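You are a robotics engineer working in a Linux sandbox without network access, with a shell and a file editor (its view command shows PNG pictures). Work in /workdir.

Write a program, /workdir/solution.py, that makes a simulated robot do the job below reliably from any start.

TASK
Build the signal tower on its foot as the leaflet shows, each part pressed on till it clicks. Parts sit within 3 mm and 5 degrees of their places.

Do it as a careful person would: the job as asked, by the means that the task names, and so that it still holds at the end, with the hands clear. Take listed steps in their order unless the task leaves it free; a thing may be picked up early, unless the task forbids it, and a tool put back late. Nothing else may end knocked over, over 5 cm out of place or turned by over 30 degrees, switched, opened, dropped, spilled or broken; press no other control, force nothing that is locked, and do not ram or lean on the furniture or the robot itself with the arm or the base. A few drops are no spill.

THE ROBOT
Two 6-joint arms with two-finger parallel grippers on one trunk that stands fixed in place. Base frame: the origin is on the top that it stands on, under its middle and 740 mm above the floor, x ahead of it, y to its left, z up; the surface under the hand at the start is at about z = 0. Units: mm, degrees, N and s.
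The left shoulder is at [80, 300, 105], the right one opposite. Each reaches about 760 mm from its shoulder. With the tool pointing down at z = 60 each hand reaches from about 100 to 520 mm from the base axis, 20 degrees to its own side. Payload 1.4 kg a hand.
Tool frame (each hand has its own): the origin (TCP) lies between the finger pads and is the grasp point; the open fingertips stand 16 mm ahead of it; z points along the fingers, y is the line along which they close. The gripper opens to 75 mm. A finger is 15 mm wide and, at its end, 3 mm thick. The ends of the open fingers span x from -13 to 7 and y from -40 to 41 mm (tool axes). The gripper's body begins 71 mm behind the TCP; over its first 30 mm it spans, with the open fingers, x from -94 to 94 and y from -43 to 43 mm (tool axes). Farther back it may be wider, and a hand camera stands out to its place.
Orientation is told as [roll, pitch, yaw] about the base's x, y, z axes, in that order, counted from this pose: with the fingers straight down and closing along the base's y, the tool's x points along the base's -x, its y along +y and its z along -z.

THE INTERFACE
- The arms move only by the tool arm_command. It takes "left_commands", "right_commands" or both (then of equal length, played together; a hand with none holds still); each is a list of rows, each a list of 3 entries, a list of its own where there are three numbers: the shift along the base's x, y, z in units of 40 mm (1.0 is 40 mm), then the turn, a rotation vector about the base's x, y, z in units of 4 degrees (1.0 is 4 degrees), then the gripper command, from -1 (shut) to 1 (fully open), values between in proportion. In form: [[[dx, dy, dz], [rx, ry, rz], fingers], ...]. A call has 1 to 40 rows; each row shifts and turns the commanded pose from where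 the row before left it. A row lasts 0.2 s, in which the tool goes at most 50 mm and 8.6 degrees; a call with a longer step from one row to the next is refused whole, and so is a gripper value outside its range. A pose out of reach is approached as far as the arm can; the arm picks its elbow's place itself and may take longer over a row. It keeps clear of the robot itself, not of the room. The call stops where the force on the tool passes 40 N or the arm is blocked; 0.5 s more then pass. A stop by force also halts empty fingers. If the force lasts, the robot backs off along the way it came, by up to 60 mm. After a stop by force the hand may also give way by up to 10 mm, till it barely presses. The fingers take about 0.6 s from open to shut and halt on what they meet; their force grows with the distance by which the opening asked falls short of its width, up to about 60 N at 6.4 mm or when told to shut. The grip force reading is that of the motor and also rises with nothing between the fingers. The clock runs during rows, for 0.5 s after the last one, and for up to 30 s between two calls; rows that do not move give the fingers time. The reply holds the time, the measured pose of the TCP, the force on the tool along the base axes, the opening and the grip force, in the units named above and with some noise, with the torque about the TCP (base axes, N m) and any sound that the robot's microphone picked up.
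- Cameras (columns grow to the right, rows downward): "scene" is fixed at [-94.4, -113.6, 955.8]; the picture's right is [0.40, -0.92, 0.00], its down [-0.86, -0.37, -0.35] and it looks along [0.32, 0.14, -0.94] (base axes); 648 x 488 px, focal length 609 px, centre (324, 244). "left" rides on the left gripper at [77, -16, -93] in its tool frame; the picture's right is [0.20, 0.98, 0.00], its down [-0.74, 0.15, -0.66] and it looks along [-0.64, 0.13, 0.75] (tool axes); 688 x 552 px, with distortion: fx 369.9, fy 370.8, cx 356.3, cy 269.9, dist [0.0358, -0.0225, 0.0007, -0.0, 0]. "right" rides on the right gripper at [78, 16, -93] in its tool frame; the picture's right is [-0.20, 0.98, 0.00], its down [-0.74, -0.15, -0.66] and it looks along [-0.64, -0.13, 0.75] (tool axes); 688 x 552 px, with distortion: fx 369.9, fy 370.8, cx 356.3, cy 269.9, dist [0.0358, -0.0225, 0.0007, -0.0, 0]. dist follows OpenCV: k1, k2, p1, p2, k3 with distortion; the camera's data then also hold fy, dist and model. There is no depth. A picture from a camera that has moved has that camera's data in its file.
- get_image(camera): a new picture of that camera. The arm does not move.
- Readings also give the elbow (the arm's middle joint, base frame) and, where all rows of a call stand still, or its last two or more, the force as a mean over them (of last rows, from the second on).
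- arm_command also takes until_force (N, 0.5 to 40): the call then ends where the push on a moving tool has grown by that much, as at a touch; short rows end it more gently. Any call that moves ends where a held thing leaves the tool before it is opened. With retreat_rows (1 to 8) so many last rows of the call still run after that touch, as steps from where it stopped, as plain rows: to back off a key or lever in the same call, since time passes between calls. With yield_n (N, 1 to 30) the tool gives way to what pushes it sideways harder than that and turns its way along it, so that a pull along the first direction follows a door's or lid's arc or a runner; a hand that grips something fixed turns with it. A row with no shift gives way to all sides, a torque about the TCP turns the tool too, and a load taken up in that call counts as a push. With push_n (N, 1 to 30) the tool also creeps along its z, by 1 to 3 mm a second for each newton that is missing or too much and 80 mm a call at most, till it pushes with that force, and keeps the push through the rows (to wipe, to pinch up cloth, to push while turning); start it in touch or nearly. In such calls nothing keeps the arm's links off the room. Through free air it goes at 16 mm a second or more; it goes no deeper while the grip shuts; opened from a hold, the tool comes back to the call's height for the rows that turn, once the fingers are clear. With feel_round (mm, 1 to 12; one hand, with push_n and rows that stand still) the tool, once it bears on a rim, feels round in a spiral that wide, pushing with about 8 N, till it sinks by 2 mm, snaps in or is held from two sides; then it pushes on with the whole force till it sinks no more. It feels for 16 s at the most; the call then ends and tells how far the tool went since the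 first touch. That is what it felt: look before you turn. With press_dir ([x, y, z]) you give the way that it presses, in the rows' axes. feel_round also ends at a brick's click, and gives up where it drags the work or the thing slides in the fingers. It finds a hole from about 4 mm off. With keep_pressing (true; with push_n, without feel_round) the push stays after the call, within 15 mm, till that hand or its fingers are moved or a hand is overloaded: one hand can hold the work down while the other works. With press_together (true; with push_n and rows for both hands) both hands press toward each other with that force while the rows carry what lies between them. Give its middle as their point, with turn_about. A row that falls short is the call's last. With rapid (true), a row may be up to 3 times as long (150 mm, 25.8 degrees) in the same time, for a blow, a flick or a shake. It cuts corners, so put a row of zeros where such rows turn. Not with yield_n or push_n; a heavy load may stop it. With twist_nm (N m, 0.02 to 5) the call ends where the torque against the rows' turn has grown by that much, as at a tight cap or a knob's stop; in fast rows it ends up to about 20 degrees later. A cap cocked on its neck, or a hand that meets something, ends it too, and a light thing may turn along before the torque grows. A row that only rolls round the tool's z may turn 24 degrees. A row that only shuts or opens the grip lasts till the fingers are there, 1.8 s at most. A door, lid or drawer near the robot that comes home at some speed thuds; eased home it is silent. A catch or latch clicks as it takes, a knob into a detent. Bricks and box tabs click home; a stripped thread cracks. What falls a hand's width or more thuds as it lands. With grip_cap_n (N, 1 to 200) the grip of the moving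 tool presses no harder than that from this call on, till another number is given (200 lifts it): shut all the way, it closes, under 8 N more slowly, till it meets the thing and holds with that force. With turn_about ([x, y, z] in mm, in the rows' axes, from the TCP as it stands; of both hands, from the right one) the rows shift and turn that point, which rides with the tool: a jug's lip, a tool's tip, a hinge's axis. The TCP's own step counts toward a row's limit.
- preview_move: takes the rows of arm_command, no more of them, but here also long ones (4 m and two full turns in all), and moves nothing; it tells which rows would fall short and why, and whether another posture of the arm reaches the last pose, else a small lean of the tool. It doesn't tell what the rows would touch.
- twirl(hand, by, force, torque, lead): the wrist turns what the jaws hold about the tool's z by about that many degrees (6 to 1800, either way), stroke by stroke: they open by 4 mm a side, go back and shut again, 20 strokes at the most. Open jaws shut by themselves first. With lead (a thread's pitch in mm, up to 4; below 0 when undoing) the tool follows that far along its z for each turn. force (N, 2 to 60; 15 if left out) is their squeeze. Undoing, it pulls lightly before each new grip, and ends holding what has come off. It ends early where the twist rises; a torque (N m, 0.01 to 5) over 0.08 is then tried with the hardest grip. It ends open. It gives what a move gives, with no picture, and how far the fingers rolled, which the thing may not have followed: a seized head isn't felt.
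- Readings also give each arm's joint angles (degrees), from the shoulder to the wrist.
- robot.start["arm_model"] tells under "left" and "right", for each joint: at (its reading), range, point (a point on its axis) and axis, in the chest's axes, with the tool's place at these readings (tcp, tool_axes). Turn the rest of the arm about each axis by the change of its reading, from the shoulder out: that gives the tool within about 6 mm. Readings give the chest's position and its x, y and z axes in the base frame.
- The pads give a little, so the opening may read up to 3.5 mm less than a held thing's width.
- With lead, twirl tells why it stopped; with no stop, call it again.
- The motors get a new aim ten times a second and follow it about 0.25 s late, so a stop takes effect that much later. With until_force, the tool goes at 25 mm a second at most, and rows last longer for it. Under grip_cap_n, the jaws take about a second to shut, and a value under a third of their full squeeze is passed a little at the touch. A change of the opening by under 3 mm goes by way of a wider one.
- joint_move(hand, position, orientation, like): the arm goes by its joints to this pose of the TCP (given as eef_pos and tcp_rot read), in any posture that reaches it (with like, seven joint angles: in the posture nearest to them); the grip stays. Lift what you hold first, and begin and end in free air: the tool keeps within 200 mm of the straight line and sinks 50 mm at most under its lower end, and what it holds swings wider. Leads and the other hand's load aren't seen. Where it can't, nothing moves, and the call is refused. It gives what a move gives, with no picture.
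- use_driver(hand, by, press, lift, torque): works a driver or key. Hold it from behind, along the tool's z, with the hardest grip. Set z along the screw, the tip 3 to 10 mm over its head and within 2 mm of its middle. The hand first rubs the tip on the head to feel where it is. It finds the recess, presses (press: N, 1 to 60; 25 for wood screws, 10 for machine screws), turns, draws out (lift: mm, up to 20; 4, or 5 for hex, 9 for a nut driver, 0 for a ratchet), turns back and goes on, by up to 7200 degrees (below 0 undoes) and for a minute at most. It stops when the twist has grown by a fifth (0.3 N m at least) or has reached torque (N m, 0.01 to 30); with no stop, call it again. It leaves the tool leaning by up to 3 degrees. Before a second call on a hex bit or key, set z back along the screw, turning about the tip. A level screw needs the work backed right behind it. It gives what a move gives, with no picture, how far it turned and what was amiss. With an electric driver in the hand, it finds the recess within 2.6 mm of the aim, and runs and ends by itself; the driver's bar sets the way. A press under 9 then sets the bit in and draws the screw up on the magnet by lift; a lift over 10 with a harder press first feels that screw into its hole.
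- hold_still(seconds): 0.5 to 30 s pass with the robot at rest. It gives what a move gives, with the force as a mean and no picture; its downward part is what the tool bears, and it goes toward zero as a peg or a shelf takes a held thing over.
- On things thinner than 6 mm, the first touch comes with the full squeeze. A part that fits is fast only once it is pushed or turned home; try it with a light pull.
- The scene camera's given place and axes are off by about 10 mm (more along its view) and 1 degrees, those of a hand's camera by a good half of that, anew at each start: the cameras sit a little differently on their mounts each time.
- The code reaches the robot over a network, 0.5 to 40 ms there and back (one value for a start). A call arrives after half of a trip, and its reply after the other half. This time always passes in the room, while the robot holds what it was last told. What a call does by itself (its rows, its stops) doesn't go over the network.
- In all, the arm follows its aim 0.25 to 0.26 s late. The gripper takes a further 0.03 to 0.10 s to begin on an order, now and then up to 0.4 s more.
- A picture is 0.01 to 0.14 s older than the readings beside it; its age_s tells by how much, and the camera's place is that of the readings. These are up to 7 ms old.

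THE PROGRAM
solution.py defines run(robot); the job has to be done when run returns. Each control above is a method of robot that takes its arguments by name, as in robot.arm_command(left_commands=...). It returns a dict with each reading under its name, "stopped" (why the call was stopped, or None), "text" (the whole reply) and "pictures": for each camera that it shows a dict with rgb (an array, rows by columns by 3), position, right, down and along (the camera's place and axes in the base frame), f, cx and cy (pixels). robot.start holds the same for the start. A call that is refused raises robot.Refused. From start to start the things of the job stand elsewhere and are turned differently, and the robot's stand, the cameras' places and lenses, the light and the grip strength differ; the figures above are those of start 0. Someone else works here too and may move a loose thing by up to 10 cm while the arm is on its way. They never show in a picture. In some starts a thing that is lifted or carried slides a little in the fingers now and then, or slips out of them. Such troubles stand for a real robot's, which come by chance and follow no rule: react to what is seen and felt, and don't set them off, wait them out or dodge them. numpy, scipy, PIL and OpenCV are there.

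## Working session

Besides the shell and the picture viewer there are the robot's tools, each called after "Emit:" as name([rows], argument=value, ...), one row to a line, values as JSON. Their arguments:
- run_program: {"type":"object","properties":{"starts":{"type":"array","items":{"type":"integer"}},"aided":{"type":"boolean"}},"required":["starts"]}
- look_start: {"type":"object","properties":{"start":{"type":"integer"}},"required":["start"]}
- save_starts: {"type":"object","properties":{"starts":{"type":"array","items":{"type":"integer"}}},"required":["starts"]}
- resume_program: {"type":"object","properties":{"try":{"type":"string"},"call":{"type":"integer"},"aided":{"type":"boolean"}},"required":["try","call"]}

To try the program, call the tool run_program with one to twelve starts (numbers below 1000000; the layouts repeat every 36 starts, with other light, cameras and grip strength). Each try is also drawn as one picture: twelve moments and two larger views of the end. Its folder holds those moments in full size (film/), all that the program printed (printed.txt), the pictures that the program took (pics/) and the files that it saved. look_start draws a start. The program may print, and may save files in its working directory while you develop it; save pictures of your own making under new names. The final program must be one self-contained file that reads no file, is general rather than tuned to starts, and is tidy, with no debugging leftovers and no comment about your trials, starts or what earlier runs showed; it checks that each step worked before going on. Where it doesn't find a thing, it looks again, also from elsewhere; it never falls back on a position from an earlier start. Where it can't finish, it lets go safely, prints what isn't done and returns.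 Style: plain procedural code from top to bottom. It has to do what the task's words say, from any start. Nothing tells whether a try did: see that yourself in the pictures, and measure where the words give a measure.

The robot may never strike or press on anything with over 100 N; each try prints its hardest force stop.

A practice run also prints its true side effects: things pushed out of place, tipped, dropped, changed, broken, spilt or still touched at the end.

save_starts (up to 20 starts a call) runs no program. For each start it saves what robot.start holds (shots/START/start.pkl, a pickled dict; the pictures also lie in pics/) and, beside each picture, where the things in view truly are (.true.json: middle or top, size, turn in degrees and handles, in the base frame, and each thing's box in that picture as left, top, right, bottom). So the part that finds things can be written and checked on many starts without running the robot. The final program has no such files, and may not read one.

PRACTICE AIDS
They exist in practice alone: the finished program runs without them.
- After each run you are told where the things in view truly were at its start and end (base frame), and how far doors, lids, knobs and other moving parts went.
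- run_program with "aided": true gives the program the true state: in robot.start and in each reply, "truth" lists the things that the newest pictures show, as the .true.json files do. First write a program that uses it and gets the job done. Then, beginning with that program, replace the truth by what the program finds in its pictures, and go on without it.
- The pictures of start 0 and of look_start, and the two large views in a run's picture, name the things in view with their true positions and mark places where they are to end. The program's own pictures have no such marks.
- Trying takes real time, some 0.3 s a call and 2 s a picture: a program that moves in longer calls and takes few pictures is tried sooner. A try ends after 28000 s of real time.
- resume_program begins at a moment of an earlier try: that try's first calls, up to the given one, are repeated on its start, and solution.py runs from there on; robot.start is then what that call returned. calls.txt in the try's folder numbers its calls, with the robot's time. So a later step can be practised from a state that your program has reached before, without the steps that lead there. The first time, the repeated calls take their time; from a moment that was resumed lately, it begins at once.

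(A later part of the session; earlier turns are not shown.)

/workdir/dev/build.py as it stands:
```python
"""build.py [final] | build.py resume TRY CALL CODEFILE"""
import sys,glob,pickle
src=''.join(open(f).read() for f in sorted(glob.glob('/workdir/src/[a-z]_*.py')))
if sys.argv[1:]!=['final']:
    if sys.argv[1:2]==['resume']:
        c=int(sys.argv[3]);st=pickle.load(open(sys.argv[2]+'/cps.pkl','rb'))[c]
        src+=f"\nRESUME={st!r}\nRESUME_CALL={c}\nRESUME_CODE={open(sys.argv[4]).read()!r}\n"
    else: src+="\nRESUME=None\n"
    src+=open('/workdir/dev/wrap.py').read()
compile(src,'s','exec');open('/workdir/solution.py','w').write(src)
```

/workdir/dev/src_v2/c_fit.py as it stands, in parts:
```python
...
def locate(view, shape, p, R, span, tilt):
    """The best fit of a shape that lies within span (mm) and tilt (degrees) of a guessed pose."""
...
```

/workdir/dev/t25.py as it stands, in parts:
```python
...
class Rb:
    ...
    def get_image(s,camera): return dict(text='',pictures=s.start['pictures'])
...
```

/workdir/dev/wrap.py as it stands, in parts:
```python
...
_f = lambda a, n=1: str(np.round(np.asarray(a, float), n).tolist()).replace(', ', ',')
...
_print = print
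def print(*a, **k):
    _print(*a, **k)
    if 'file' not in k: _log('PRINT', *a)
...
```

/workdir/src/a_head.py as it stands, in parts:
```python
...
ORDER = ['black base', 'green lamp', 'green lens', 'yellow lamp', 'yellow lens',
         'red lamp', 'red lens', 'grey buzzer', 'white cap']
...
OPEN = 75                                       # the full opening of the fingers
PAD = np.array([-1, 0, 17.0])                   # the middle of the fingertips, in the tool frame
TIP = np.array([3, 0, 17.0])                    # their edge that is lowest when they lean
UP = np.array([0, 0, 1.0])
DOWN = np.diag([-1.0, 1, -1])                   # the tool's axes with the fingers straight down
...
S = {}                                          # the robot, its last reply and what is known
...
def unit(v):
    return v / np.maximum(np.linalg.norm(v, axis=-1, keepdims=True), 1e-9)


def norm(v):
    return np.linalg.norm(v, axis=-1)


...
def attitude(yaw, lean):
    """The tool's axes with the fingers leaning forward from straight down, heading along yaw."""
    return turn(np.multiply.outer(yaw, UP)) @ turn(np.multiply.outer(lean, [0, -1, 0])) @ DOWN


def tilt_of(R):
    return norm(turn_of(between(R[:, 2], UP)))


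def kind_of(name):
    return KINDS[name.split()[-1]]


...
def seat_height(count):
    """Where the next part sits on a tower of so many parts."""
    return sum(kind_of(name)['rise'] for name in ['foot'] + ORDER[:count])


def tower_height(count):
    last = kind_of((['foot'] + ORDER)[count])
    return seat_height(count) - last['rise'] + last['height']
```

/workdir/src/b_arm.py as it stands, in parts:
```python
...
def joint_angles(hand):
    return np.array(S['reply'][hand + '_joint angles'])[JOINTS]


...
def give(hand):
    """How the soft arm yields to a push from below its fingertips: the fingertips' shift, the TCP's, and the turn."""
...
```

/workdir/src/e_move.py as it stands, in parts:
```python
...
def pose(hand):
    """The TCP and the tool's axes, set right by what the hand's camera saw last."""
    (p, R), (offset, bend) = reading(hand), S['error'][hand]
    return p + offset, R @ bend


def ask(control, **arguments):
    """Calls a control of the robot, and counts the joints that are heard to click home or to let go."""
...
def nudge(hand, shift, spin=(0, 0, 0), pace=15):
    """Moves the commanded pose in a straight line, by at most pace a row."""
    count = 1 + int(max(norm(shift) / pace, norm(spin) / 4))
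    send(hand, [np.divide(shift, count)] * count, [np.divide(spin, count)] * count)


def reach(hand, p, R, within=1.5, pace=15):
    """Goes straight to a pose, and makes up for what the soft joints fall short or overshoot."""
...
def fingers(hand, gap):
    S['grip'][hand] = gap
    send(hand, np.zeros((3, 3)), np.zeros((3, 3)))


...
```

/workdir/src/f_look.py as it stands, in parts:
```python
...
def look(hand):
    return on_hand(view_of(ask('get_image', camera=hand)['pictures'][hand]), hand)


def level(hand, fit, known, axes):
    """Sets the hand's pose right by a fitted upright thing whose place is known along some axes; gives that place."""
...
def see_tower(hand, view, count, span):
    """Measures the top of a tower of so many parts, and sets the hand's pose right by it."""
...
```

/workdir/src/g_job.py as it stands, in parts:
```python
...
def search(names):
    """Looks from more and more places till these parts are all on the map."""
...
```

View /workdir/runs/022_start34/film.png

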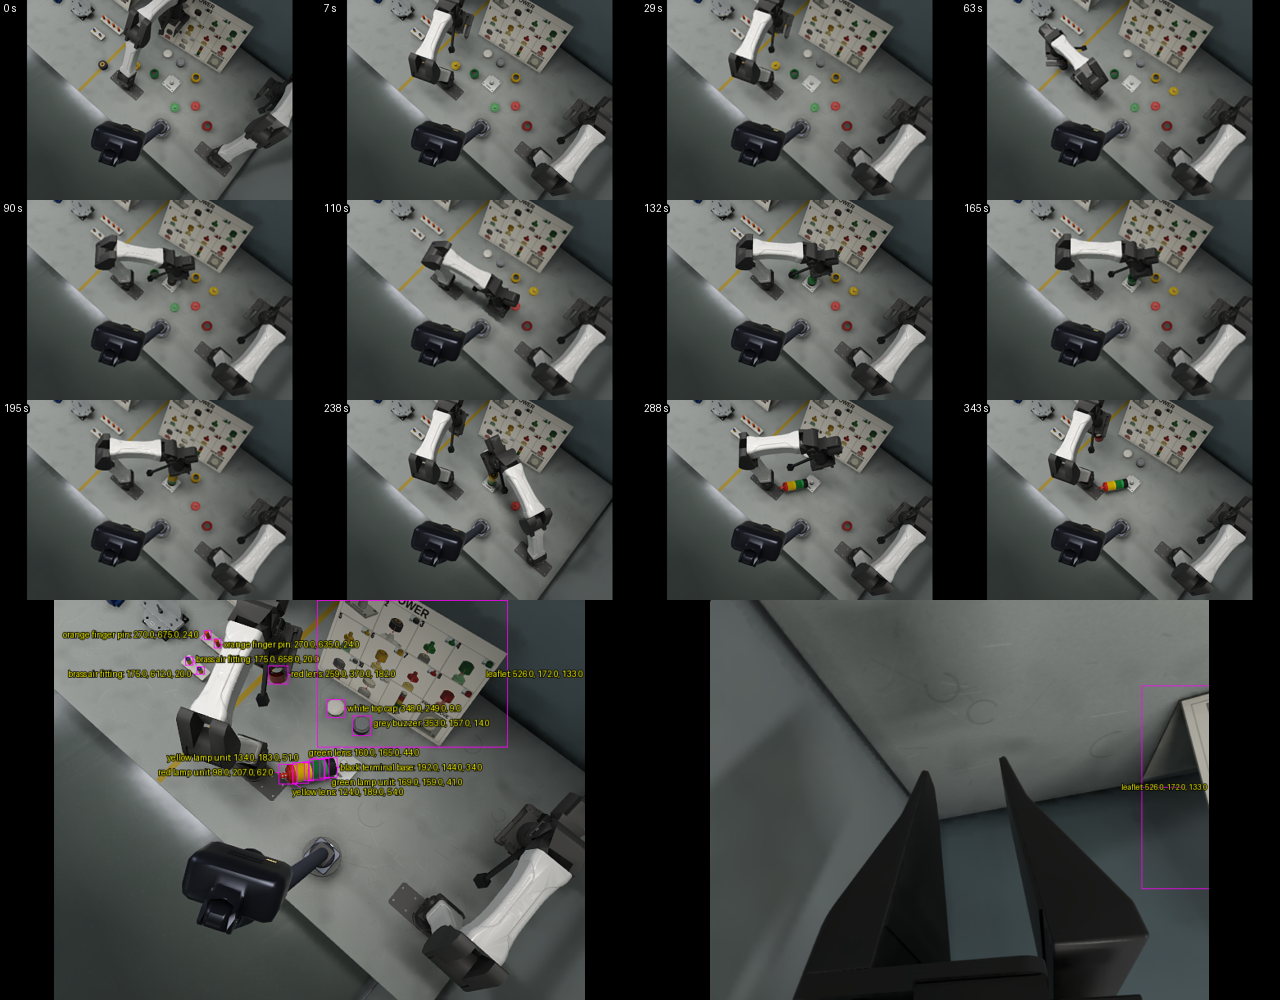

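```bash
cd /workdir && awk -F'[][]' '$2>=316' runs/022_start0/log.txt | cut -c1-190; echo; awk -F'[][]' '$2>=306' runs/022_start22/log.txt | cut -c1-190; for r in 0 15 22 34 25 12; do echo == $r; awk '/PRESS/{p=1;n=0;s=""} p&&/ mv /{n++; if($0~/heard/) s=s" @"n":"substr($0,index($0,"heard")+7)} p&&/STEP|END|BACK/{printf "%s(%d) |",s,n;p=0}END{print s}' runs/022_start$r/log.txt; done
```

```text
[316]    pic right ('grey buzz', [230.0, -30.0, 196.0], 183.0, 0) ('white top', [230.0, -30.0, 215.0], 206.0, 0)
[316]   locate (8, 6) share 0.86 7.4 d [-0.3,-0.9,1.3] tilt [-0.8,-1.1]
[316] PRESS right
[317]    mv r 2 [2.5,3.3,-3.9] > [231.1,-34.0,241.3] [4.0,-34.0,55.7] F [-0.1,-0.6,1.8] g 0.0
[318]    mv r 1 [0.7,0.7,-0.6] > [231.7,-33.5,240.9] [4.0,-34.0,55.6] F [-0.1,-1.2,0.4] g 0.0
[319]    mv r 6 [-4.4,-7.5,-5.7] > [230.8,-36.0,237.1] [4.0,-32.7,55.6] F [0.2,1.1,2.7] g 0.0
[320]    mv r 2 [-1.5,-2.5,-1.9] > [231.1,-36.9,236.9] [3.8,-32.4,55.5] F [-1.3,0.8,1.7] g 0.0
[321]    mv r 2 [-1.5,-2.5,-1.9] > [230.6,-36.7,236.6] [3.8,-32.4,55.7] F [0.2,1.5,6.0] g 0.0
[322]    mv r 2 [-1.5,-2.5,-1.9] > [231.4,-36.5,236.2] [3.8,-32.3,55.6] F [-0.6,-1.2,4.2] g 0.0
[323]    mv r 2 [-1.5,-2.5,-1.9] > [230.9,-37.1,236.1] [3.7,-32.1,55.7] F [0.7,1.5,7.9] g 0.0
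[324]    mv r 2 [-1.5,-2.5,-1.9] > [231.2,-37.2,235.6] [3.8,-32.3,55.6] F [1.1,1.1,10.3] g 0.0
[325]    mv r 2 [-1.5,-2.5,-1.9] > [231.0,-37.4,235.5] [3.7,-31.8,55.6] F [0.3,-0.6,8.6] g 0.0
[326]    mv r 2 [-1.5,-2.5,-1.9] > [230.1,-37.7,233.9] [3.7,-31.9,55.8] F [-0.7,-0.3,8.7] g 0.0 heard: snap
[327]    mv r 12 [14.6,24.8,18.9] > [232.7,-32.2,240.9] [4.1,-33.5,55.5] F [-0.2,-0.2,-1.1] g 0.0 heard: pop
[327] PRINT [327] heard: pop
[328]    mv r 3 [0.0,0.0,20.0] > [233.6,-30.4,261.8] [4.1,-34.2,55.6] F [-1.1,-2.6,-2.2] g 0.0
[328] PARK left
[328] PARK right
[329]    mv r 11 [36.4,-269.6,-71.8] > [271.7,-300.4,189.7] [0.4,-19.8,-0.1] F [2.6,0.6,2.1] g 0.0

[306]    mv r 6 [-6.8,-5.3,-5.7] > [284.5,-127.7,245.0] [0.5,-33.1,37.9] F [1.1,0.5,2.4] g 0.0
[307]    mv r 2 [-2.3,-1.8,-1.9] > [283.8,-127.4,244.5] [0.5,-33.2,38.1] F [-0.5,-1.0,-0.4] g 0.0
[308]    mv r 2 [-2.3,-1.8,-1.9] > [284.1,-128.0,244.5] [0.5,-32.9,38.0] F [0.9,0.1,2.9] g 0.0
[309]    mv r 2 [-2.3,-1.8,-1.9] > [283.7,-127.8,244.1] [0.5,-32.8,38.1] F [-0.8,-0.1,4.1] g 0.0
[310]    mv r 2 [-2.3,-1.8,-1.9] > [283.7,-128.0,243.9] [0.5,-32.9,38.1] F [0.0,-0.4,4.3] g 0.0
[311]    mv r 2 [-2.3,-1.8,-1.9] > [282.9,-128.0,243.5] [0.4,-32.7,38.1] F [0.7,0.6,7.1] g 0.0
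[312]    mv r 2 [-2.3,-1.8,-1.9] > [283.1,-128.6,243.1] [0.5,-32.6,38.1] F [-1.0,-0.8,8.2] g 0.0
[313]    mv r 2 [-2.3,-1.8,-1.9] > [282.1,-129.5,242.6] [0.4,-32.5,38.0] F [0.9,0.9,10.0] g 0.0
[314]    mv r 2 [-2.3,-1.8,-1.9] > [282.1,-129.8,241.9] [0.4,-32.4,38.0] F [-0.2,-0.2,11.5] g 0.0
[315]    mv r 2 [-2.3,-1.8,-1.9] > [281.9,-129.8,241.4] [0.6,-32.5,37.9] F [-0.5,-0.8,12.2] g 0.0
[316]    mv r 14 [27.3,21.3,22.7] > [287.7,-125.4,248.5] [0.5,-34.7,38.1] F [-0.3,-0.8,-1.2] g 0.0 heard: snap, pop
[316] PRINT [316] heard: snap, pop
[317]    mv r 3 [0.0,0.0,20.0] > [289.5,-123.7,269.4] [0.5,-35.5,38.1] F [-1.4,-1.4,-2.7] g 0.0
[317] PARK left
[317] PARK right
[318]    mv r 10 [-19.5,-176.3,-79.4] > [269.8,-301.9,191.4] [0.3,-19.6,0.0] F [0.7,0.6,1.2] g 0.0
== 0
 @3:snap(5) | @3:snap(5) | @3:snap(5) | @3:snap(5) | @6:snap(8) | @3:snap(5) | @6:snap(8) | @5:snap(7) | @10:snap @11:pop
== 15
 @3:snap(5) | @4:snap(6) | @3:snap(5) | @4:snap(6) | @3:snap(5) | @3:snap(5) | @4:snap(6) | @3:snap(5) | @10:snap
== 22
 @5:snap(7) | @3:snap(5) | @12:snap(14) | @6:snap(8) | @3:snap(5) | @4:snap(6) | @2:snap(4) | @3:snap(5) | @13:snap, pop
== 34
 @3:snap(5) | @3:snap(5) | @3:snap(5) | @3:snap(5) | @2:snap(4) | @3:pop, snap(14) | @3:pop, snap
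== 25
 @3:snap(5) | @2:snap(4) |(13) |
== 12
(14) |(14) |
```

```bash
cd /workdir && awk -F'[][]' '$2>=11 && $2<=72' runs/022_start12/log.txt | grep -v "note\|PARK\|TRAVEL"| cut -c1-170
```

```text
[11]    pic scene
[11] STEP built 0 clicks 0
[11] SEARCH ['black base']
[12]    pic scene
[12] PICK right red lamp 48.6 -10
[13]    mv r 5 [-115.5,53.9,-13.0] > [112.0,-27.4,93.5] [-0.6,8.0,49.4] F [1.5,-1.2,-0.4] g 75.1
[14]    pic right
[14]   locate (36, 6) share 0.83 11.8 d [-1.8,2.7,1.3] tilt [1.2,-0.8]
[14]   see_part red lamp [114.6,-28.9,0.0] err [3.9,-1.1,-9.2] bend [0.6,1.2,0.4]
[15]    mv r 2 [0.0,1.1,-19.3] > [112.0,-26.0,74.8] [0.2,9.1,48.7] F [-0.9,0.2,1.6] g 75.1
[16]    pic right
[16]   locate (6, 2) share 0.84 12.1 d [0.4,0.2,-0.3] tilt [0.1,-0.2]
[16]   see_part red lamp [115.0,-28.9,0.0] err [3.9,-1.1,-9.0] bend [0.7,1.3,0.5]
[17]    mv r 3 [0.4,-0.3,-40.9] > [113.8,-26.9,34.0] [1.1,8.7,48.8] F [-0.6,-4.0,-0.7] g 75.1
[18]    pic right
[18]   locate (6, 2) share 0.85 12.2 d [-0.1,0.1,0.1] tilt [-0.0,-0.0]
[18]   see_part red lamp [114.9,-28.9,0.0] err [3.9,-1.1,-9.1] bend [0.7,1.3,0.5]
[18] GRASP right red lamp [114.9,-28.9,0.0]
[19]    mv r 1 [-1.5,0.6,-5.1] > [112.4,-26.1,28.9] [0.9,8.9,49.1] F [-1.0,-2.3,-0.5] g 75.1
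[20]    mv r 3 [0.0,0.0,0.0] > [112.0,-25.7,28.4] [0.9,8.9,49.2] F [1.4,-1.7,1.2] g 48.3
[21]    mv r 5 [0.0,0.0,68.0] > [112.6,-24.3,92.2] [0.9,9.0,49.3] F [0.5,-0.3,-1.8] g 48.3
[22]    pic right
[22]   locate (4, 2) share 0.85 11.6 d [-3.3,2.6,0.4] tilt [-0.1,-0.0]
[22]   held [-1.0,4.2,19.5] [10.2,0.1]
[22] STEP built 0 clicks 0
[22] PUT_DOWN right [160.0,80.0,0.0] 0.3
[23]    mv r 9 [45.6,105.4,3.8] > [157.3,80.0,98.0] [1.0,8.5,1.1] F [2.2,2.4,1.1] g 48.3
[24]    pic right
[24]   locate (4, 2) share 0.84 12.0 d [0.0,0.0,0.1] tilt [-0.0,-0.0]
[24]   held [-1.0,4.2,19.5] [10.3,0.1]
[25]    mv r 8 [1.2,-3.1,-57.6] > [158.1,76.7,43.5] [0.9,8.5,0.7] F [-0.5,-0.3,0.9] g 48.3
[26]    mv r 2 [0.3,0.1,-2.2] > [158.4,75.9,40.6] [0.8,8.5,0.6] F [-0.1,-0.1,1.3] g 48.3
[27]    mv r 2 [0.0,1.0,-11.2] > [159.4,78.3,29.6] [0.9,8.5,0.6] F [-1.0,-1.2,1.1] g 48.3
[28]    mv r 3 [0.0,0.0,0.0] > [158.7,77.1,28.1] [0.7,8.6,0.6] F [-0.9,-0.6,-1.2] g 66.3
[29]    mv r 5 [0.0,0.0,68.0] > [159.3,78.3,93.8] [0.8,8.6,0.7] F [-0.7,0.2,-1.6] g 66.3
[30]    pic right
[30]   locate (16, 6) share 0.81 12.1 d [-0.6,1.0,1.9] tilt [0.5,-0.4]
[30]   see_part red lamp [160.1,80.5,0.0] err [3.9,-1.1,-10.9] bend [1.1,0.8,0.5]
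[30] STEP built 0 clicks 0
[30] SEARCH ['black base']
[31]    pic scene
[31] PICK right black base 77.0 25
[32]    mv r 14 [17.4,143.2,0.1] > [176.2,219.9,94.7] [1.4,-25.7,77.1] F [-1.2,-7.6,-3.0] g 75.1
[33]    pic right
[33]   locate (36, 6) share 0.85 12.8 d [-0.4,-0.0,1.6] tilt [-2.1,-1.2]
[33]   see_part black base [178.9,226.6,0.0] err [3.9,-1.1,-12.3] bend [-0.5,2.4,1.3]
[34]    mv r 2 [-3.0,-0.1,-28.4] > [173.1,218.8,65.1] [-1.0,-26.8,78.4] F [1.4,6.3,1.0] g 75.1
[35]    pic right
[35]   locate (6, 2) share 0.86 12.4 d [-0.6,1.2,1.8] tilt [-0.1,-0.3]
[35]   see_part black base [178.2,227.5,0.0] err [3.9,-1.1,-14.1] bend [-0.5,2.8,1.3]
[36]    mv r 2 [-0.6,1.9,-23.7] > [172.1,220.1,41.0] [-1.4,-27.6,78.6] F [0.3,0.5,-0.1] g 75.1
[37]    pic right
[37]   locate (6, 2) share 0.82 11.7 d [-0.2,0.6,-0.8] tilt [-0.1,0.1]
[37]   see_part black base [178.0,228.2,0.0] err [3.9,-1.1,-13.3] bend [-0.6,2.7,1.4]
[37] GRASP right black base [178.0,228.2,0.0]
[38]    mv r 1 [0.2,1.3,-5.4] > [172.5,221.9,38.2] [-1.3,-28.1,78.6] F [1.5,2.1,0.8] g 75.1
[39]    mv r 2 [-0.1,-0.4,-1.8] > [172.1,221.6,36.4] [-1.3,-28.0,78.7] F [0.7,0.8,0.8] g 75.1
[40]    mv r 3 [0.0,0.0,0.0] > [172.1,222.0,37.0] [-1.6,-28.1,78.8] F [-1.2,-3.8,0.2] g 48.6
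[41]    mv r 5 [0.0,0.0,68.0] > [172.5,223.6,104.3] [-1.7,-28.4,78.9] F [-0.4,-5.2,-2.5] g 48.6
[42]    pic right
[42]   locate (4, 2) share 0.76 10.6 d [-4.1,0.8,-0.2] tilt [-0.1,-0.1]
[42]   held [2.9,3.9,24.5] [-24.4,0.1]
[42] STEP built 0 clicks 0
[42] MOUNT right 83.2
[43]    mv r 12 [50.5,-306.2,-7.1] > [220.6,-82.8,97.4] [-0.9,-27.1,84.4] F [0.5,1.0,0.7] g 48.6
[44]    pic right ('black ter', [221.0, -77.0, 80.0], 65.0, 2)
[44]   locate (4, 2) share 0.80 11.1 d [-0.1,-0.1,0.0] tilt [0.2,0.0]
[44]   held [3.0,4.1,24.4] [-24.5,-0.1]
[44]   locate (30, 6) share 0.72 7.5 d [3.6,-4.4,-6.3] tilt [-0.1,1.1]
[44]   tower err [0.5,2.0,-7.1] bend [-0.8,1.6,1.5] off [-10.1,3.1,41.1] tilt [0.7,-0.3]
[45]    mv r 4 [10.1,-3.1,-22.1] > [232.4,-85.7,75.8] [-1.1,-27.6,84.1] F [-0.4,-0.2,0.2] g 48.6
[46]    pic right ('black ter', [232.0, -79.0, 59.0], 44.0, 1)
[46]   locate (4, 2) share 0.78 10.8 d [-0.1,-0.1,0.1] tilt [0.0,-0.0]
[46]   held [3.0,4.1,24.3] [-24.4,-0.2]
[46]   locate (4, 1.5) share 0.81 7.9 d [-0.3,-0.4,-0.4] tilt [-0.2,0.2]
[46]   tower err [0.8,2.3,-6.7] bend [-1.0,1.4,1.6] off [2.1,0.7,20.0] tilt [0.7,-1.0]
[47]    mv r 1 [-2.4,-0.2,-6.8] > [229.6,-86.8,69.5] [-1.8,-26.8,84.8] F [0.4,-0.4,0.6] g 48.6
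[48]    pic right ('black ter', [231.0, -81.0, 53.0], 38.0, 1)
[48]   locate (4, 2) share 0.77 10.7 d [-0.0,-0.0,0.0] tilt [0.0,-0.0]
[48]   held [3.0,4.1,24.3] [-24.4,-0.2]
[48]   locate (4, 1.5) share 0.67 6.7 d [-1.2,0.6,0.3] tilt [0.0,0.0]
[48]   tower err [2.0,1.7,-7.0] bend [-1.0,1.4,1.6] off [0.6,-1.4,13.2] tilt [0.1,-0.2]
[49]    mv r 1 [-0.6,1.4,-5.7] > [228.4,-84.8,63.2] [-1.9,-26.8,85.3] F [1.3,0.2,0.6] g 48.6
[50]    mv r 1 [0.4,-0.4,0.4] > [229.5,-85.6,63.3] [-1.9,-26.8,85.1] F [-0.7,-0.2,0.1] g 48.6
[51]    pic right ('black ter', [230.0, -80.0, 46.0], 32.0, 1)
[51]   locate (4, 2) share 0.81 10.9 d [0.0,0.0,-0.0] tilt [0.0,-0.0]
[51]   held [3.0,4.1,24.3] [-24.4,-0.2]
[51]   locate (4, 1.5) share 0.83 7.4 d [0.7,0.0,-0.2] tilt [-0.2,0.0]
[51]   tower err [1.4,1.7,-6.9] bend [-1.2,1.4,1.7] off [-0.2,-0.2,7.2] tilt [0.3,-0.2]
[52]    mv r 3 [0.0,0.0,0.0] > [229.2,-85.6,62.9] [-2.0,-26.9,85.2] F [-0.1,2.4,0.6] g 65.6
[52] SEE_TOP right
[53]    mv r 4 [-3.3,3.8,25.6] > [227.7,-80.3,87.9] [-2.3,-27.2,85.6] F [0.6,-1.0,-1.6] g 65.6
[54]    mv r 3 [0.0,0.0,0.0] > [227.7,-80.7,88.6] [-2.2,-27.2,85.3] F [-0.1,-0.2,-0.2] g 0.0
[55]    pic right ('black ter', [230.0, -80.0, 42.0], 27.0, 0)
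[55]   locate (8, 6) share 0.86 12.7 d [-0.5,-0.7,1.6] tilt [-0.2,-0.4]
[55] PRESS right
[56]    mv r 2 [2.1,5.2,-3.5] > [228.4,-78.3,84.9] [-2.0,-26.9,85.4] F [-0.8,-2.5,-0.6] g 0.0
[57]    mv r 2 [1.0,2.0,0.1] > [230.9,-75.4,86.0] [-2.0,-27.0,85.3] F [-1.2,-2.2,-0.8] g 0.0
[58]    mv r 7 [-6.4,-10.3,-5.8] > [224.0,-84.1,80.2] [-0.6,-24.4,84.3] F [-1.8,-2.3,-1.0] g 0.0
[59]    mv r 3 [-2.1,-3.4,-1.9] > [222.6,-86.4,78.6] [-0.4,-23.7,84.0] F [0.2,-0.3,0.0] g 0.0
[60]    mv r 3 [-2.1,-3.4,-1.9] > [220.1,-89.4,76.6] [0.3,-22.6,83.7] F [-0.9,-1.2,-1.0] g 0.0
[61]    mv r 3 [-2.1,-3.4,-1.9] > [218.5,-92.3,74.9] [0.7,-22.0,83.5] F [0.3,0.8,0.3] g 0.0
[62]    mv r 3 [-2.1,-3.4,-1.9] > [216.2,-96.2,72.9] [1.0,-20.6,83.2] F [-0.5,0.4,1.3] g 0.0
[63]    mv r 3 [-2.1,-3.4,-1.9] > [213.9,-98.8,71.5] [1.5,-19.9,82.8] F [-0.4,-1.3,1.6] g 0.0
[64]    mv r 3 [-2.1,-3.4,-1.9] > [211.4,-103.5,69.1] [2.1,-18.3,82.6] F [1.5,0.3,1.5] g 0.0
[65]    mv r 3 [-2.1,-3.4,-1.9] > [209.0,-106.2,67.4] [2.3,-17.4,82.4] F [-0.4,-1.9,-0.9] g 0.0
[66]    mv r 3 [-2.1,-3.4,-1.9] > [206.6,-110.3,65.2] [3.0,-16.5,82.1] F [1.5,1.4,1.2] g 0.0
[67]    mv r 3 [-2.1,-3.4,-1.9] > [204.8,-112.7,64.0] [3.3,-15.6,81.8] F [1.9,0.9,0.4] g 0.0
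[68]    mv r 18 [25.6,41.3,23.0] > [229.9,-73.4,86.3] [-2.0,-26.6,84.8] F [1.1,0.7,-0.5] g 0.0
[69]    mv r 3 [0.0,0.0,20.0] > [231.3,-72.7,105.8] [-2.2,-26.9,84.9] F [1.2,0.8,-0.3] g 0.0
[69] STEP built 1 clicks 0
[69] SEARCH ['green lamp']
[70]    pic scene
[70] PICK left green lamp -104.7 40
[71]    mv r 15 [38.7,-227.3,84.2] > [270.2,-300.6,190.3] [0.2,-20.0,0.6] F [0.7,-0.2,-0.9] g 0.0
[72]    mv l 28 [-114.7,-598.6,-100.4] > [141.5,-226.5,90.9] [-2.1,-40.4,-103.8] F [-1.4,4.1,-0.8] g 75.1
```

```bash
cd /workdir && cat > dev/presses.py <<'E'
import sys,re,json,glob
for r in sys.argv[1:]:
    print('==',r);on=False
    for l in open(glob.glob(f'runs/{r}/log.txt')[0]):
        if 'STEP built' in l: b=int(l.split()[3])
        if re.match(r'\[\d+\] PRESS',l): on=True;out=[l.split()[0],f'part{b}'];z0=None;continue
        if on and ' mv ' in l:
            m=re.search(r'> (\S+) (\S+) F (\S+) g \S+(.*)',l);p,a,f=(json.loads(m[i]) for i in (1,2,3))
            if z0 is None: z0=p[2];out.append(f'{l.split()[2]} pitch{a[1]:.0f}')
            out.append(f'{p[2]-z0:.1f}:{f[2]:.0f}'+m[4].replace(' heard: ','!').replace(' ','')[:12])
        elif on and re.search('STEP|BACK|PARK|TRAVEL',l): on=False;print(*out)
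    if on:print(*out)
E
python3 dev/presses.py 022_start0 022_start15 022_start22 022_start34 022_start25 022_start12 018_start6 018_start0 | cut -c1-230
```

```text
== 022_start0
[73] part0 l pitch-17 0.0:-1 0.4:-1 -4.3:2!snap -1.6:-2 18.3:-1
[100] part1 l pitch-17 0.0:-0 -0.1:-1 -3.6:3!snap -1.7:-2 18.8:-2
[128] part2 l pitch-17 0.0:-1 0.0:-2 -4.0:2!snap -1.2:-1 18.9:-2
[160] part3 l pitch-23 0.0:-2 0.8:-2 -3.1:3!snap -0.9:-0 19.9:-0
[193] part4 r pitch-24 0.0:0 -0.7:-1 0.6:-3 -0.1:2 -2.8:4 -4.0:5!snap -0.2:-1 20.7:-2
[224] part5 l pitch-24 0.0:-0 -0.8:-0 -4.9:4!snap -2.4:2 18.5:-4
[254] part6 r pitch-35 0.0:2 -1.3:-2 0.4:-2 -2.3:-0 -2.8:3 -3.6:5!snap 0.6:2 21.6:-3
[286] part7 r pitch-34 0.0:-2 1.1:-2 -2.2:-2 -2.7:3 -3.4:4!snap 0.5:-2 22.4:-3
[316] part8 r pitch-34 0.0:2 -0.4:0 -4.2:3 -4.4:2 -4.7:6 -5.1:4 -5.2:8 -5.7:10 -5.8:9 -7.4:9!snap -0.4:-1!pop 20.5:-2
== 022_start15
[42] part0 r pitch-22 0.0:1 -4.5:2 -5.5:2!snap -0.8:-0 19.6:-2
[91] part1 r pitch-22 0.0:-1 -0.8:-0 -3.9:3 -5.0:3!snap -1.4:-1 19.1:-1
[126] part2 r pitch-22 0.0:0 -0.1:-1 -4.5:-0!snap -1.2:-1 20.6:-2
[154] part3 r pitch-23 0.0:-2 -0.4:-1 -3.5:1 -5.1:6!snap -0.8:0 20.0:-3
[185] part4 l pitch-34 0.0:1 -3.0:3 -4.2:0!snap -1.8:0 20.2:-2
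[221] part5 l pitch-20 0.0:1 -1.3:-2 -5.3:3!snap -3.3:-0 18.8:-3
[255] part6 r pitch-33 0.0:1 -2.3:-3 -1.3:-2 -4.8:3!snap -1.9:-4 18.2:-2
[283] part7 r pitch-32 0.0:2 -3.7:2 -5.0:6!snap -0.4:2 18.9:-3
[311] part8 r pitch-37 0.0:1 -1.1:1 -4.9:-1 -5.1:5 -5.4:6 -5.8:8 -6.2:4 -6.3:10 -6.8:9 -7.9:7!snap -3.3:-1 18.8:-4
== 022_start22
[38] part0 r pitch-20 0.0:-1 -0.7:-0 -0.7:-1 -1.0:-1 -4.2:1!snap -1.1:1 18.3:-2
[71] part1 r pitch-21 0.0:-2 -1.2:-0 -5.3:1!snap -2.1:0 17.1:-3
[103] part2 l pitch-28 0.0:1 0.4:-0 0.4:1 -1.4:1 0.2:-1 -6.0:2 -8.7:1 -8.7:0 -11.6:-0 -12.8:2 -14.8:3 -16.7:2!snap -3.3:-1 19.1:-2
[151] part3 l pitch-23 0.0:-3 -1.3:-2 -8.3:0 -10.3:3 -11.6:2 -13.6:1!snap -3.8:2 18.8:-2
[187] part4 r pitch-21 0.0:-0 0.5:-2 -3.9:0!snap -0.2:-2 20.1:-2
[215] part5 r pitch-31 0.0:1 -0.3:-2 -2.6:4 -3.7:3!snap 0.0:-1 21.4:-3
[244] part6 r pitch-21 0.0:2 -4.8:4!snap -1.8:-1 19.4:-3
[270] part7 r pitch-22 0.0:1 -0.7:-3 -3.8:2!snap 0.5:2 20.7:-4
[303] part8 r pitch-35 0.0:-3 1.2:-2 -2.7:2 -3.2:-0 -3.2:3 -3.6:4 -3.8:4 -4.2:7 -4.6:8 -5.1:10 -5.8:12 -6.3:12 0.8:-1!snap,pop 21.7:-3
== 022_start34
[57] part0 l pitch-20 0.0:-1 0.7:-0 -2.7:1!snap 1.1:-1 20.9:-2
[91] part1 l pitch-20 0.0:-1 -0.9:0 -3.9:2!snap -0.6:1 19.3:-2
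[119] part2 l pitch-21 0.0:-2 -0.1:0 -4.1:0!snap -0.5:-2 21.0:-2
[149] part3 l pitch-22 0.0:-1 0.7:-2 -2.7:2!snap 1.7:-1 22.6:-2
[189] part4 r pitch-27 0.0:1 -4.7:4!snap -1.3:-1 19.0:-3
[219] part5 l pitch-22 0.0:0 -0.7:-3 -4.8:1!pop,snap -6.2:1 -9.4:2 -11.0:1 -13.0:0 -14.6:1 -17.3:-2 -18.6:1 -20.7:1 -22.0:0 0.4:1 20.1:-2
== 022_start25
[68] part0 r pitch-18 0.0:-0 0.6:-1 -3.2:0!snap 0.9:-0 21.9:-1
[95] part1 r pitch-8 0.0:2 -3.9:6!snap -0.6:-2 19.6:-2
[125] part2 l pitch-37 0.0:1 -7.4:1 -7.8:-1 -9.2:0 -11.4:-0 -16.8:-0 -15.7:0 -19.0:1 -20.3:1 -22.3:0 -24.6:-1 -2.4:-1 17.7:-2
== 022_start12
[55] part0 r pitch-27 0.0:-1 1.1:-1 -4.7:-1 -6.3:0 -8.3:-1 -10.0:0 -12.0:1 -13.4:2 -15.8:2 -17.5:-1 -19.7:1 -20.9:0 1.4:-0 20.9:-0
[101] part1 r pitch9 0.0:1 -0.2:-1 -5.5:2 -7.0:1 -8.8:-1 -10.0:1 -12.6:0 -14.7:-1 -16.4:1 -17.4:0 -19.5:-1 -21.6:2 0.6:1 15.1:-0righthandout
== 018_start6
[46] part0 l pitch-22 0.0:0 1.3:-2 1.1:-1 -0.2:0 -1.5:1 -2.0:2 -2.2:1 -2.6:4 -3.5:3!snap 21.5:-1
[78] part1 r pitch-25 0.0:2 -1.2:0 -2.6:1 -4.6:2 -5.3:1 -5.9:0 -6.9:0 -9.1:0 -9.6:1 -10.7:1 -11.4:1!snap 18.4:-2
[114] part2 r pitch-26 0.0:2 1.2:-1 1.2:0 -0.6:1 -1.0:1 -2.0:1 -3.6:1 -4.7:1 -5.9:2 -7.5:2 -9.0:2 -9.2:2 -10.3:0!snap 18.4:-2
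[151] part3 l pitch-23 0.0:2 -1.1:1 -1.9:1 -2.3:1 -4.2:1!snap 26.3:2
[187] part4 r pitch-25 0.0:2 -0.9:2 -2.9:2 -4.1:1 -5.2:2 -5.8:2 -7.1:3 -8.8:1 -9.6:2 -9.8:3 -10.9:3 -11.4:7!snap 17.1:-3
[229] part5 r pitch-25 0.0:2 -0.2:-2 -1.4:-0 -2.4:1 -4.2:2 -5.3:2 -5.9:2 -7.5:1 -7.9:2 -8.9:4 -9.9:4!snap 19.3:-2
[271] part6 l pitch-32 0.0:-0 -1.6:2 -1.7:0 -3.0:4 -3.3:4 -3.5:4 -4.7:2!snap,pop -4.7:4 -4.9:5 -4.9:6 -5.0:6 -5.0:7 -5.2:7 -5.2:8 -5.5:6 16.4:-3
[312] part7 r pitch-35 0.0:1 2.0:-2 0.6:2 -1.4:2 -2.6:3 -3.1:2 -5.1:2 -6.1:-2 -6.3:2 -7.1:2!snap -7.3:5 -7.0:6 -7.0:4 -6.9:8 -7.0:8 -6.6:10 14.5:-3
[372] part8 r pitch-38 0.0:2 1.3:-2 -0.2:2 -1.0:1 -2.6:-0 -3.5:1 -4.7:2 -5.6:0 -5.4:4 -5.6:5 -5.4:5 -5.2:6 -5.1:6 -5.0:8 -4.8:9 -4.9:9 15.1:-2
== 018_start0
[75] part0 l pitch-17 0.0:0 -0.5:1 -2.3:1 -2.7:2 -3.6:1!snap 23.7:-2
[103] part1 l pitch-17 0.0:0 0.7:0 0.5:-0 -0.8:3 -1.1:3 -2.1:5!snap 26.5:-2
[134] part2 l pitch-17 0.0:1 -1.4:0 -2.4:3 -3.2:2!snap 26.3:-1
[165] part3 l pitch-23 0.0:1 -0.1:2 -1.3:3 -1.8:3 -2.5:5!snap 26.6:-3
[197] part4 r pitch-23 0.0:2 -1.9:1 -2.1:1 -3.0:3 -3.7:4 -4.3:4!snap,pop -4.4:6 -4.5:6 -4.5:8 -4.8:10 -5.2:10 -5.2:11 -5.4:12 -5.7:12 -6.0:13 12.7:-2
[241] part5 r pitch-23 0.0:2 -0.3:-1 0.4:-2 -0.1:-0 -0.7:2 -2.3:3 -3.4:4 -4.2:4!snap -4.3:7 -4.2:8 -4.5:8 -4.5:9 -4.9:10 -5.3:10 -5.4:10 -5.6:11 -5.8:12 13.1:-2
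[282] part6 r pitch-28 0.0:2 -0.4:2 -2.0:2 -2.1:2 -2.6:3 -3.7:4 -4.5:4!snap -4.7:6 -4.5:6 -4.9:7 -5.0:7 -5.1:9 -5.5:8 -5.6:9 -6.0:10 14.2:-2
```

```bash
cd /workdir && cat > dev/r4.py <<'E'
hand='right'
def tr(tag):
    o=S['robot'].get_image(camera='scene');o2=S['robot'].get_image(camera=hand)
    T={x['name']:x for x in o['truth']+o2['truth'] if 'tilt' in x and norm(np.array(x['centre'][:2])-S['foot'][:2])<45}
    _print(tag,S['clicks'],_f(S['reply'][hand+'_force']),[(n[:3],x['foot_top_z'][0],x['tilt']) for n,x in sorted(T.items(),key=lambda t:t[1]['centre'][2])])
fingers(hand,OPEN)
R=pose(hand)[1]
see_tower(hand,look(hand),9,8)
R=attitude(np.degrees(np.arctan2(-R[1,0],-R[0,0])),33)
seat=S['foot']+seat_height(8)*UP
reach(hand,seat+10*UP-R@PAD,R,1,8)
see_tower(hand,look(hand),9,4)
reach(hand,seat+4*UP-R@PAD,R,0.8,8)
tr('before')
S['reply']=ask('arm_command',right_commands=[[[0,0,0],[0,0,0],-1]]*8,grip_cap_n=15);S['grip'][hand]=0
tr('gripped')
for i in range(4):
    nudge(hand,2.5*UP,pace=1);tr('lift')
E
python3 dev/build.py resume runs/022_start0 328 dev/r4.py
```

```text
(no output)
```

Emit:
resume_program(try="022_start0", call=328, aided=true)

```text
start 0: the program ran to its end; ended at 409 s after 26 calls; force stops 0; side effects: st lid is still touched; picture: runs/023_start0/film.png
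truly, at the start (base frame, mm): black terminal base middle [314.0, 103.0, 15.0], turned 6.0 degrees; green lamp unit middle [34.0, -101.0, 19.0], turned -60.0 degrees; green lens middle [271.0, 300.0, 19.0], turned -11.0 degrees; yellow lamp unit middle [98.0, 41.0, 19.0], turned 122.0 degrees; yellow lens middle [270.0, 189.0, 19.0], turned 150.0 degrees; red lamp unit middle [168.0, -102.0, 19.0], turned 132.0 degrees; red lens middle [240.0, -188.0, 19.0], turned 45.0 degrees; grey buzzer middle [355.0, -85.0, 14.0], turned -179.0 degrees; white top cap middle [115.0, 165.0, 9.0], turned 162.0 degrees; orange finger pin middle [270.0, 405.0, 24.0], turned -90.0 degrees; leaflet middle [523.0, -130.0, 133.0], turned -88.0 degrees; brass air fitting middle [175.0, 462.0, 20.0], turned -90.0 degrees; brass air fitting middle [175.0, 508.0, 20.0], turned -90.0 degrees; leaflet middle [499.0, 670.0, 133.0], turned -90.0 degrees
truly, at the end (base frame, mm): black terminal base middle [230.0, -31.0, 47.0], turned -19.0 degrees; green lamp unit middle [230.0, -31.0, 75.0], turned -16.0 degrees; green lens middle [229.0, -31.0, 87.0], turned -101.0 degrees; yellow lamp unit middle [229.0, -31.0, 119.0], turned -143.0 degrees; yellow lens middle [229.0, -32.0, 131.0], turned 139.0 degrees; red lamp unit middle [229.0, -32.0, 164.0], turned -170.0 degrees; red lens middle [229.0, -32.0, 175.0], turned 24.0 degrees; grey buzzer middle [229.0, -32.0, 202.0], turned -174.0 degrees; white top cap middle [229.0, -32.0, 219.0], turned 121.0 degrees; orange finger pin middle [270.0, 405.0, 24.0], turned -90.0 degrees; orange finger pin middle [270.0, 445.0, 24.0], turned -90.0 degrees; orange finger pin middle [270.0, 485.0, 24.0], turned -90.0 degrees; brass air fitting middle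 [175.0, 462.0, 20.0], turned -90.0 degrees; orange finger pin middle [270.0, 525.0, 24.0], turned -90.0 degrees; brass air fitting middle [175.0, 508.0, 20.0], turned -90.0 degrees; leaflet middle [523.0, -130.0, 133.0], turned -88.0 degrees
before 8 [1.6,2.2,1.7] [('bla', 26.0, 0), ('gre', 50.0, 0), ('gre', 62.0, 0), ('yel', 94.0, 0), ('yel', 106.0, 0), ('red', 139.0, 0), ('red', 151.0, 0), ('gre', 183.0, 0), ('whi', 205.0, 0)]
gripped 8 [-0.3,0.7,0.2] [('bla', 26.0, 0), ('gre', 50.0, 0), ('gre', 62.0, 0), ('yel', 94.0, 0), ('yel', 106.0, 0), ('red', 138.0, 0), ('red', 151.0, 0), ('gre', 183.0, 0), ('whi', 205.0, 0)]
lift 8 [-1.3,-1.7,-5.1] [('bla', 26.0, 1), ('gre', 50.0, 1), ('gre', 62.0, 1), ('yel', 94.0, 1), ('yel', 106.0, 1), ('red', 139.0, 1), ('red', 151.0, 0), ('gre', 183.0, 0), ('whi', 205.0, 0)]
lift 8 [-1.7,-1.4,-4.3] [('bla', 27.0, 1), ('gre', 51.0, 1), ('gre', 63.0, 1), ('yel', 96.0, 1), ('yel', 108.0, 1), ('red', 140.0, 0), ('red', 152.0, 0), ('gre', 184.0, 0), ('whi', 206.0, 0)]
lift 8 [-0.3,-0.7,-4.4] [('bla', 30.0, 1), ('gre', 54.0, 1), ('gre', 66.0, 1), ('yel', 98.0, 1), ('yel', 110.0, 1), ('red', 142.0, 1), ('red', 154.0, 1), ('gre', 186.0, 1), ('whi', 208.0, 0)]
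lift 8 [-0.2,-0.5,-4.3] [('bla', 32.0, 1), ('gre', 56.0, 1), ('gre', 68.0, 1), ('yel', 100.0, 1), ('yel', 112.0, 1), ('red', 144.0, 1), ('red', 156.0, 0), ('gre', 189.0, 0), ('whi', 211.0, 0)]
END built 9 clicks 8 calls 354 pics 14 real 34 cpu 2
```

```bash
cd /workdir && cat > dev/r5.py <<'E'
hand=S['hand'];n=S['built']
def true():
    v=look(hand);e=S['error'][hand]
    fit=locate(v,kind_of(ORDER[n-1]),S['foot']+(seat_height(n-1)+1.5)*UP,np.eye(3),6,3)
    level(hand,fit,S['foot']+(seat_height(n-1)+1.5)*UP,1)
    p,R=pose(hand);fw=unit(-R[:,0]*[1,1,0]);t=p+R@TIP-S['foot']-(tower_height(n)+1.5)*UP
    _print('tip',_f([t@fw,t@np.cross(UP,fw),t[2]]),'lean %.1f'%tilt_of(R@DOWN),'read z',S['reply'][hand+'_eef_pos'][2],_f(joint_angles(hand)),'F',_f(S['reply'][hand+'_force']),S['clicks'],'%.2f'%fit['share'])
true()
_print([_f(x,2) for x in give(hand)])
R=pose(hand)[1]
reach(hand,S['foot']+(tower_height(n)+1.5+3)*UP-R@TIP,R,1,4);true()
for i in range(12):
    nudge(hand,-2*UP,pace=1);true()
    if S['clicks']>0:break
for i in range(i+2):
    nudge(hand,2*UP,pace=1);true()
E
python3 dev/build.py resume runs/022_start12 55 dev/r5.py
```

```text
(no output)
```

Emit:
resume_program(try="022_start12", call=55, aided=true)

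```text
start 12: the program ran to its end; ended at 89 s after 23 calls; force stops 0; side effects: none; picture: runs/024_start12/film.png
truly, at the start (base frame, mm): black terminal base middle [185.0, 224.0, 15.0], turned -148.0 degrees; green lamp unit middle [137.0, -241.0, 19.0], turned 2.0 degrees; green lens middle [-1.0, 141.0, 19.0], turned 143.0 degrees; yellow lamp unit middle [279.0, 221.0, 19.0], turned -100.0 degrees; yellow lens middle [350.0, -174.0, 19.0], turned 56.0 degrees; red lamp unit middle [118.0, -34.0, 19.0], turned 70.0 degrees; red lens middle [261.0, -203.0, 19.0], turned -89.0 degrees; grey buzzer middle [104.0, -120.0, 14.0], turned 159.0 degrees; white top cap middle [280.0, 83.0, 9.0], turned -134.0 degrees; orange finger pin middle [270.0, 355.0, 24.0], turned -90.0 degrees; orange finger pin middle [270.0, 395.0, 24.0], turned -90.0 degrees; brass air fitting middle [175.0, 458.0, 20.0], turned -90.0 degrees; leaflet middle [528.0, -24.0, 133.0], turned -87.0 degrees; leaflet middle [499.0, 620.0, 133.0], turned -90.0 degrees
truly, at the end (base frame, mm): black terminal base middle [230.0, -80.0, 41.0], turned -141.0 degrees; green lamp unit middle [137.0, -241.0, 19.0], turned 2.0 degrees; green lens middle [-1.0, 141.0, 19.0], turned 143.0 degrees; yellow lamp unit middle [279.0, 221.0, 19.0], turned -100.0 degrees; yellow lens middle [350.0, -174.0, 19.0], turned 56.0 degrees; red lamp unit middle [163.0, 73.0, 19.0], turned 21.0 degrees; grey buzzer middle [104.0, -120.0, 14.0], turned 159.0 degrees; white top cap middle [280.0, 83.0, 9.0], turned -134.0 degrees; orange finger pin middle [270.0, 355.0, 24.0], turned -90.0 degrees; orange finger pin middle [270.0, 395.0, 24.0], turned -90.0 degrees; orange finger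 pin middle [270.0, 435.0, 24.0], turned -90.0 degrees; brass air fitting middle [175.0, 412.0, 20.0], turned -90.0 degrees; orange finger pin middle [270.0, 475.0, 24.0], turned -90.0 degrees; brass air fitting middle [175.0, 458.0, 20.0], turned -90.0 degrees; leaflet middle [528.0, -24.0, 133.0], turned -87.0 degrees; leaflet middle [499.0, 620.0, 133.0], turned -90.0 degrees
tip [2.5,-2.2,7.5] lean 25.4 read z 88.4 [49.2,-12.5,125.1,43.6,76.2,-32.7] F [-0.3,-0.9,-0.8] 0 0.87
['[1.14,1.86,1.0]', '[1.07,1.72,0.96]', '[0.46,-0.27,0.05]']
tip [-0.9,0.2,3.0] lean 24.9 read z 83.7 [49.3,-12.7,126.1,43.3,76.2,-32.7] F [-1.3,-1.9,0.5] 0 0.85
tip [0.0,0.1,1.1] lean 25.0 read z 82.0 [49.3,-12.6,126.6,42.6,76.2,-32.7] F [-0.5,1.3,1.2] 0 0.83
tip [1.5,-0.2,-0.9] lean 25.2 read z 80.0 [49.5,-12.2,126.8,42.0,76.2,-32.6] F [0.6,0.1,1.2] 0 0.83
tip [0.7,0.3,-3.2] lean 25.1 read z 77.7 [49.4,-12.3,127.3,41.6,76.2,-32.6] F [-0.5,0.5,0.9] 0 0.82
tip [0.7,0.1,-4.0] lean 25.1 read z 75.5 [49.4,-12.1,127.7,41.1,76.2,-32.6] F [-0.1,-1.3,3.4] 1 0.82
tip [1.3,-0.1,-3.2] lean 25.3 read z 76.6 [49.5,-12.2,127.5,41.1,76.2,-32.6] F [-0.1,-0.3,-0.9] 1 0.82
tip [2.2,-0.6,-1.4] lean 25.3 read z 78.7 [49.5,-12.2,127.1,41.4,76.2,-32.6] F [-0.6,-0.9,-1.3] 1 0.82
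tip [2.1,-0.6,0.8] lean 25.3 read z 80.8 [49.5,-12.3,126.7,41.9,76.2,-32.6] F [-0.4,0.1,-0.7] 1 0.82
tip [2.0,-0.5,2.1] lean 25.3 read z 82.2 [49.5,-12.4,126.4,42.2,76.2,-32.6] F [1.2,-0.4,-0.8] 1 0.83
tip [2.2,-0.5,5.0] lean 25.3 read z 85.1 [49.4,-12.6,126.0,42.8,76.2,-32.6] F [1.5,1.0,-1.5] 1 0.83
END built 1 clicks 1 calls 78 pics 11 real 29 cpu 2
```

```bash
cd /workdir && python3 - <<'X'
s=open('dev/r5.py').read();i=s.index("reach(hand,S['foot']")
open('dev/r6.py','w').write(s[:i]+'''way,shift,spin=give(hand)
reach(hand,S['foot']+(tower_height(n)+1.5)*UP+4*way-R@TIP,R,1,4);true()
for i in range(11):
    nudge(hand,-2*shift,-2*spin,2);true()
    if S['clicks']>0:break
''')
X
python3 dev/build.py resume runs/022_start12 55 dev/r6.py
```

```text
(no output)
```

Emit:
resume_program(try="022_start12", call=55, aided=true)

```text
start 12: the program ran to its end; ended at 92 s after 27 calls; force stops 0; side effects: none; picture: runs/025_start12/film.png
truly, at the start (base frame, mm): black terminal base middle [185.0, 224.0, 15.0], turned -148.0 degrees; green lamp unit middle [137.0, -241.0, 19.0], turned 2.0 degrees; green lens middle [-1.0, 141.0, 19.0], turned 143.0 degrees; yellow lamp unit middle [279.0, 221.0, 19.0], turned -100.0 degrees; yellow lens middle [350.0, -174.0, 19.0], turned 56.0 degrees; red lamp unit middle [118.0, -34.0, 19.0], turned 70.0 degrees; red lens middle [261.0, -203.0, 19.0], turned -89.0 degrees; grey buzzer middle [104.0, -120.0, 14.0], turned 159.0 degrees; white top cap middle [280.0, 83.0, 9.0], turned -134.0 degrees; orange finger pin middle [270.0, 355.0, 24.0], turned -90.0 degrees; orange finger pin middle [270.0, 395.0, 24.0], turned -90.0 degrees; brass air fitting middle [175.0, 458.0, 20.0], turned -90.0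 degrees; leaflet middle [528.0, -24.0, 133.0], turned -87.0 degrees; leaflet middle [499.0, 620.0, 133.0], turned -90.0 degrees
truly, at the end (base frame, mm): black terminal base middle [230.0, -80.0, 42.0], turned -140.0 degrees; green lamp unit middle [137.0, -241.0, 19.0], turned 2.0 degrees; green lens middle [-1.0, 141.0, 19.0], turned 143.0 degrees; yellow lamp unit middle [279.0, 221.0, 19.0], turned -100.0 degrees; yellow lens middle [350.0, -174.0, 19.0], turned 56.0 degrees; red lamp unit middle [163.0, 73.0, 19.0], turned 21.0 degrees; red lens middle [261.0, -203.0, 19.0], turned -89.0 degrees; grey buzzer middle [104.0, -120.0, 14.0], turned 159.0 degrees; white top cap middle [280.0, 83.0, 9.0], turned -134.0 degrees; orange finger pin middle [270.0, 355.0, 24.0], turned -90.0 degrees; orange finger pin middle [270.0, 395.0, 24.0], turned -90.0 degrees; orange finger pin middle [270.0, 435.0, 24.0], turned -90.0 degrees; brass air fitting middle [175.0, 412.0, 20.0], turned -90.0 degrees; orange finger pin middle [270.0, 475.0, 24.0], turned -90.0 degrees; brass air fitting middle [175.0, 458.0, 20.0], turned -90.0 degrees; leaflet middle [528.0, -24.0, 133.0], turned -87.0 degrees
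tip [2.5,-2.2,7.5] lean 25.4 read z 88.5 [49.2,-12.5,125.1,43.6,76.2,-32.7] F [-0.9,0.3,-1.1] 0 0.85
['[1.14,1.86,1.0]', '[1.07,1.72,0.96]', '[0.46,-0.27,0.05]']
tip [7.2,-3.2,4.0] lean 25.1 read z 84.9 [49.6,-10.9,124.5,42.9,76.3,-32.3] F [-0.5,-1.7,-1.8] 0 0.82
tip [6.6,-2.3,3.0] lean 24.6 read z 84.2 [49.8,-10.8,124.5,43.1,76.7,-32.0] F [0.8,0.9,0.6] 0 0.83
tip [3.2,-0.5,0.5] lean 23.3 read z 81.7 [50.1,-10.2,124.3,44.1,77.1,-31.8] F [2.0,0.3,-0.5] 0 0.81
tip [-1.2,1.8,-1.3] lean 22.5 read z 79.9 [50.1,-10.3,124.6,44.8,77.3,-31.8] F [0.0,0.5,0.1] 0 0.81
tip [-4.8,3.1,-3.2] lean 21.8 read z 78.0 [50.1,-10.3,124.9,45.3,77.4,-31.8] F [1.4,-0.9,-0.6] 0 0.80
tip [-8.6,5.0,-4.6] lean 20.4 read z 76.4 [50.2,-10.0,124.7,46.4,77.8,-31.6] F [-1.5,-0.8,-0.8] 0 0.80
tip [-10.9,6.2,-5.6] lean 19.7 read z 75.2 [50.1,-9.9,124.8,46.9,77.8,-31.6] F [0.1,1.8,1.2] 0 0.76
tip [-16.4,9.4,-7.7] lean 18.8 read z 73.4 [50.0,-9.7,124.8,48.1,77.8,-31.5] F [-0.1,-0.6,0.3] 0 0.68
tip [-19.7,10.4,-9.6] lean 17.2 read z 70.8 [50.2,-9.6,125.3,48.5,78.0,-31.2] F [1.3,-0.4,-0.1] 0 0.47
tip [-26.3,11.6,-11.9] lean 16.3 read z 68.9 [50.2,-9.3,125.2,49.5,78.6,-31.3] F [-0.2,-0.4,0.4] 0 0.58
tip [-29.2,13.0,-13.7] lean 15.7 read z 67.5 [50.1,-8.9,125.2,50.2,78.7,-31.3] F [0.8,1.0,-0.5] 0 0.51
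tip [-33.0,14.2,-15.3] lean 15.1 read z 65.7 [50.2,-8.9,125.5,50.6,79.0,-31.2] F [1.3,-0.2,1.0] 0 0.49
END built 1 clicks 0 calls 82 pics 13 real 35 cpu 2
```

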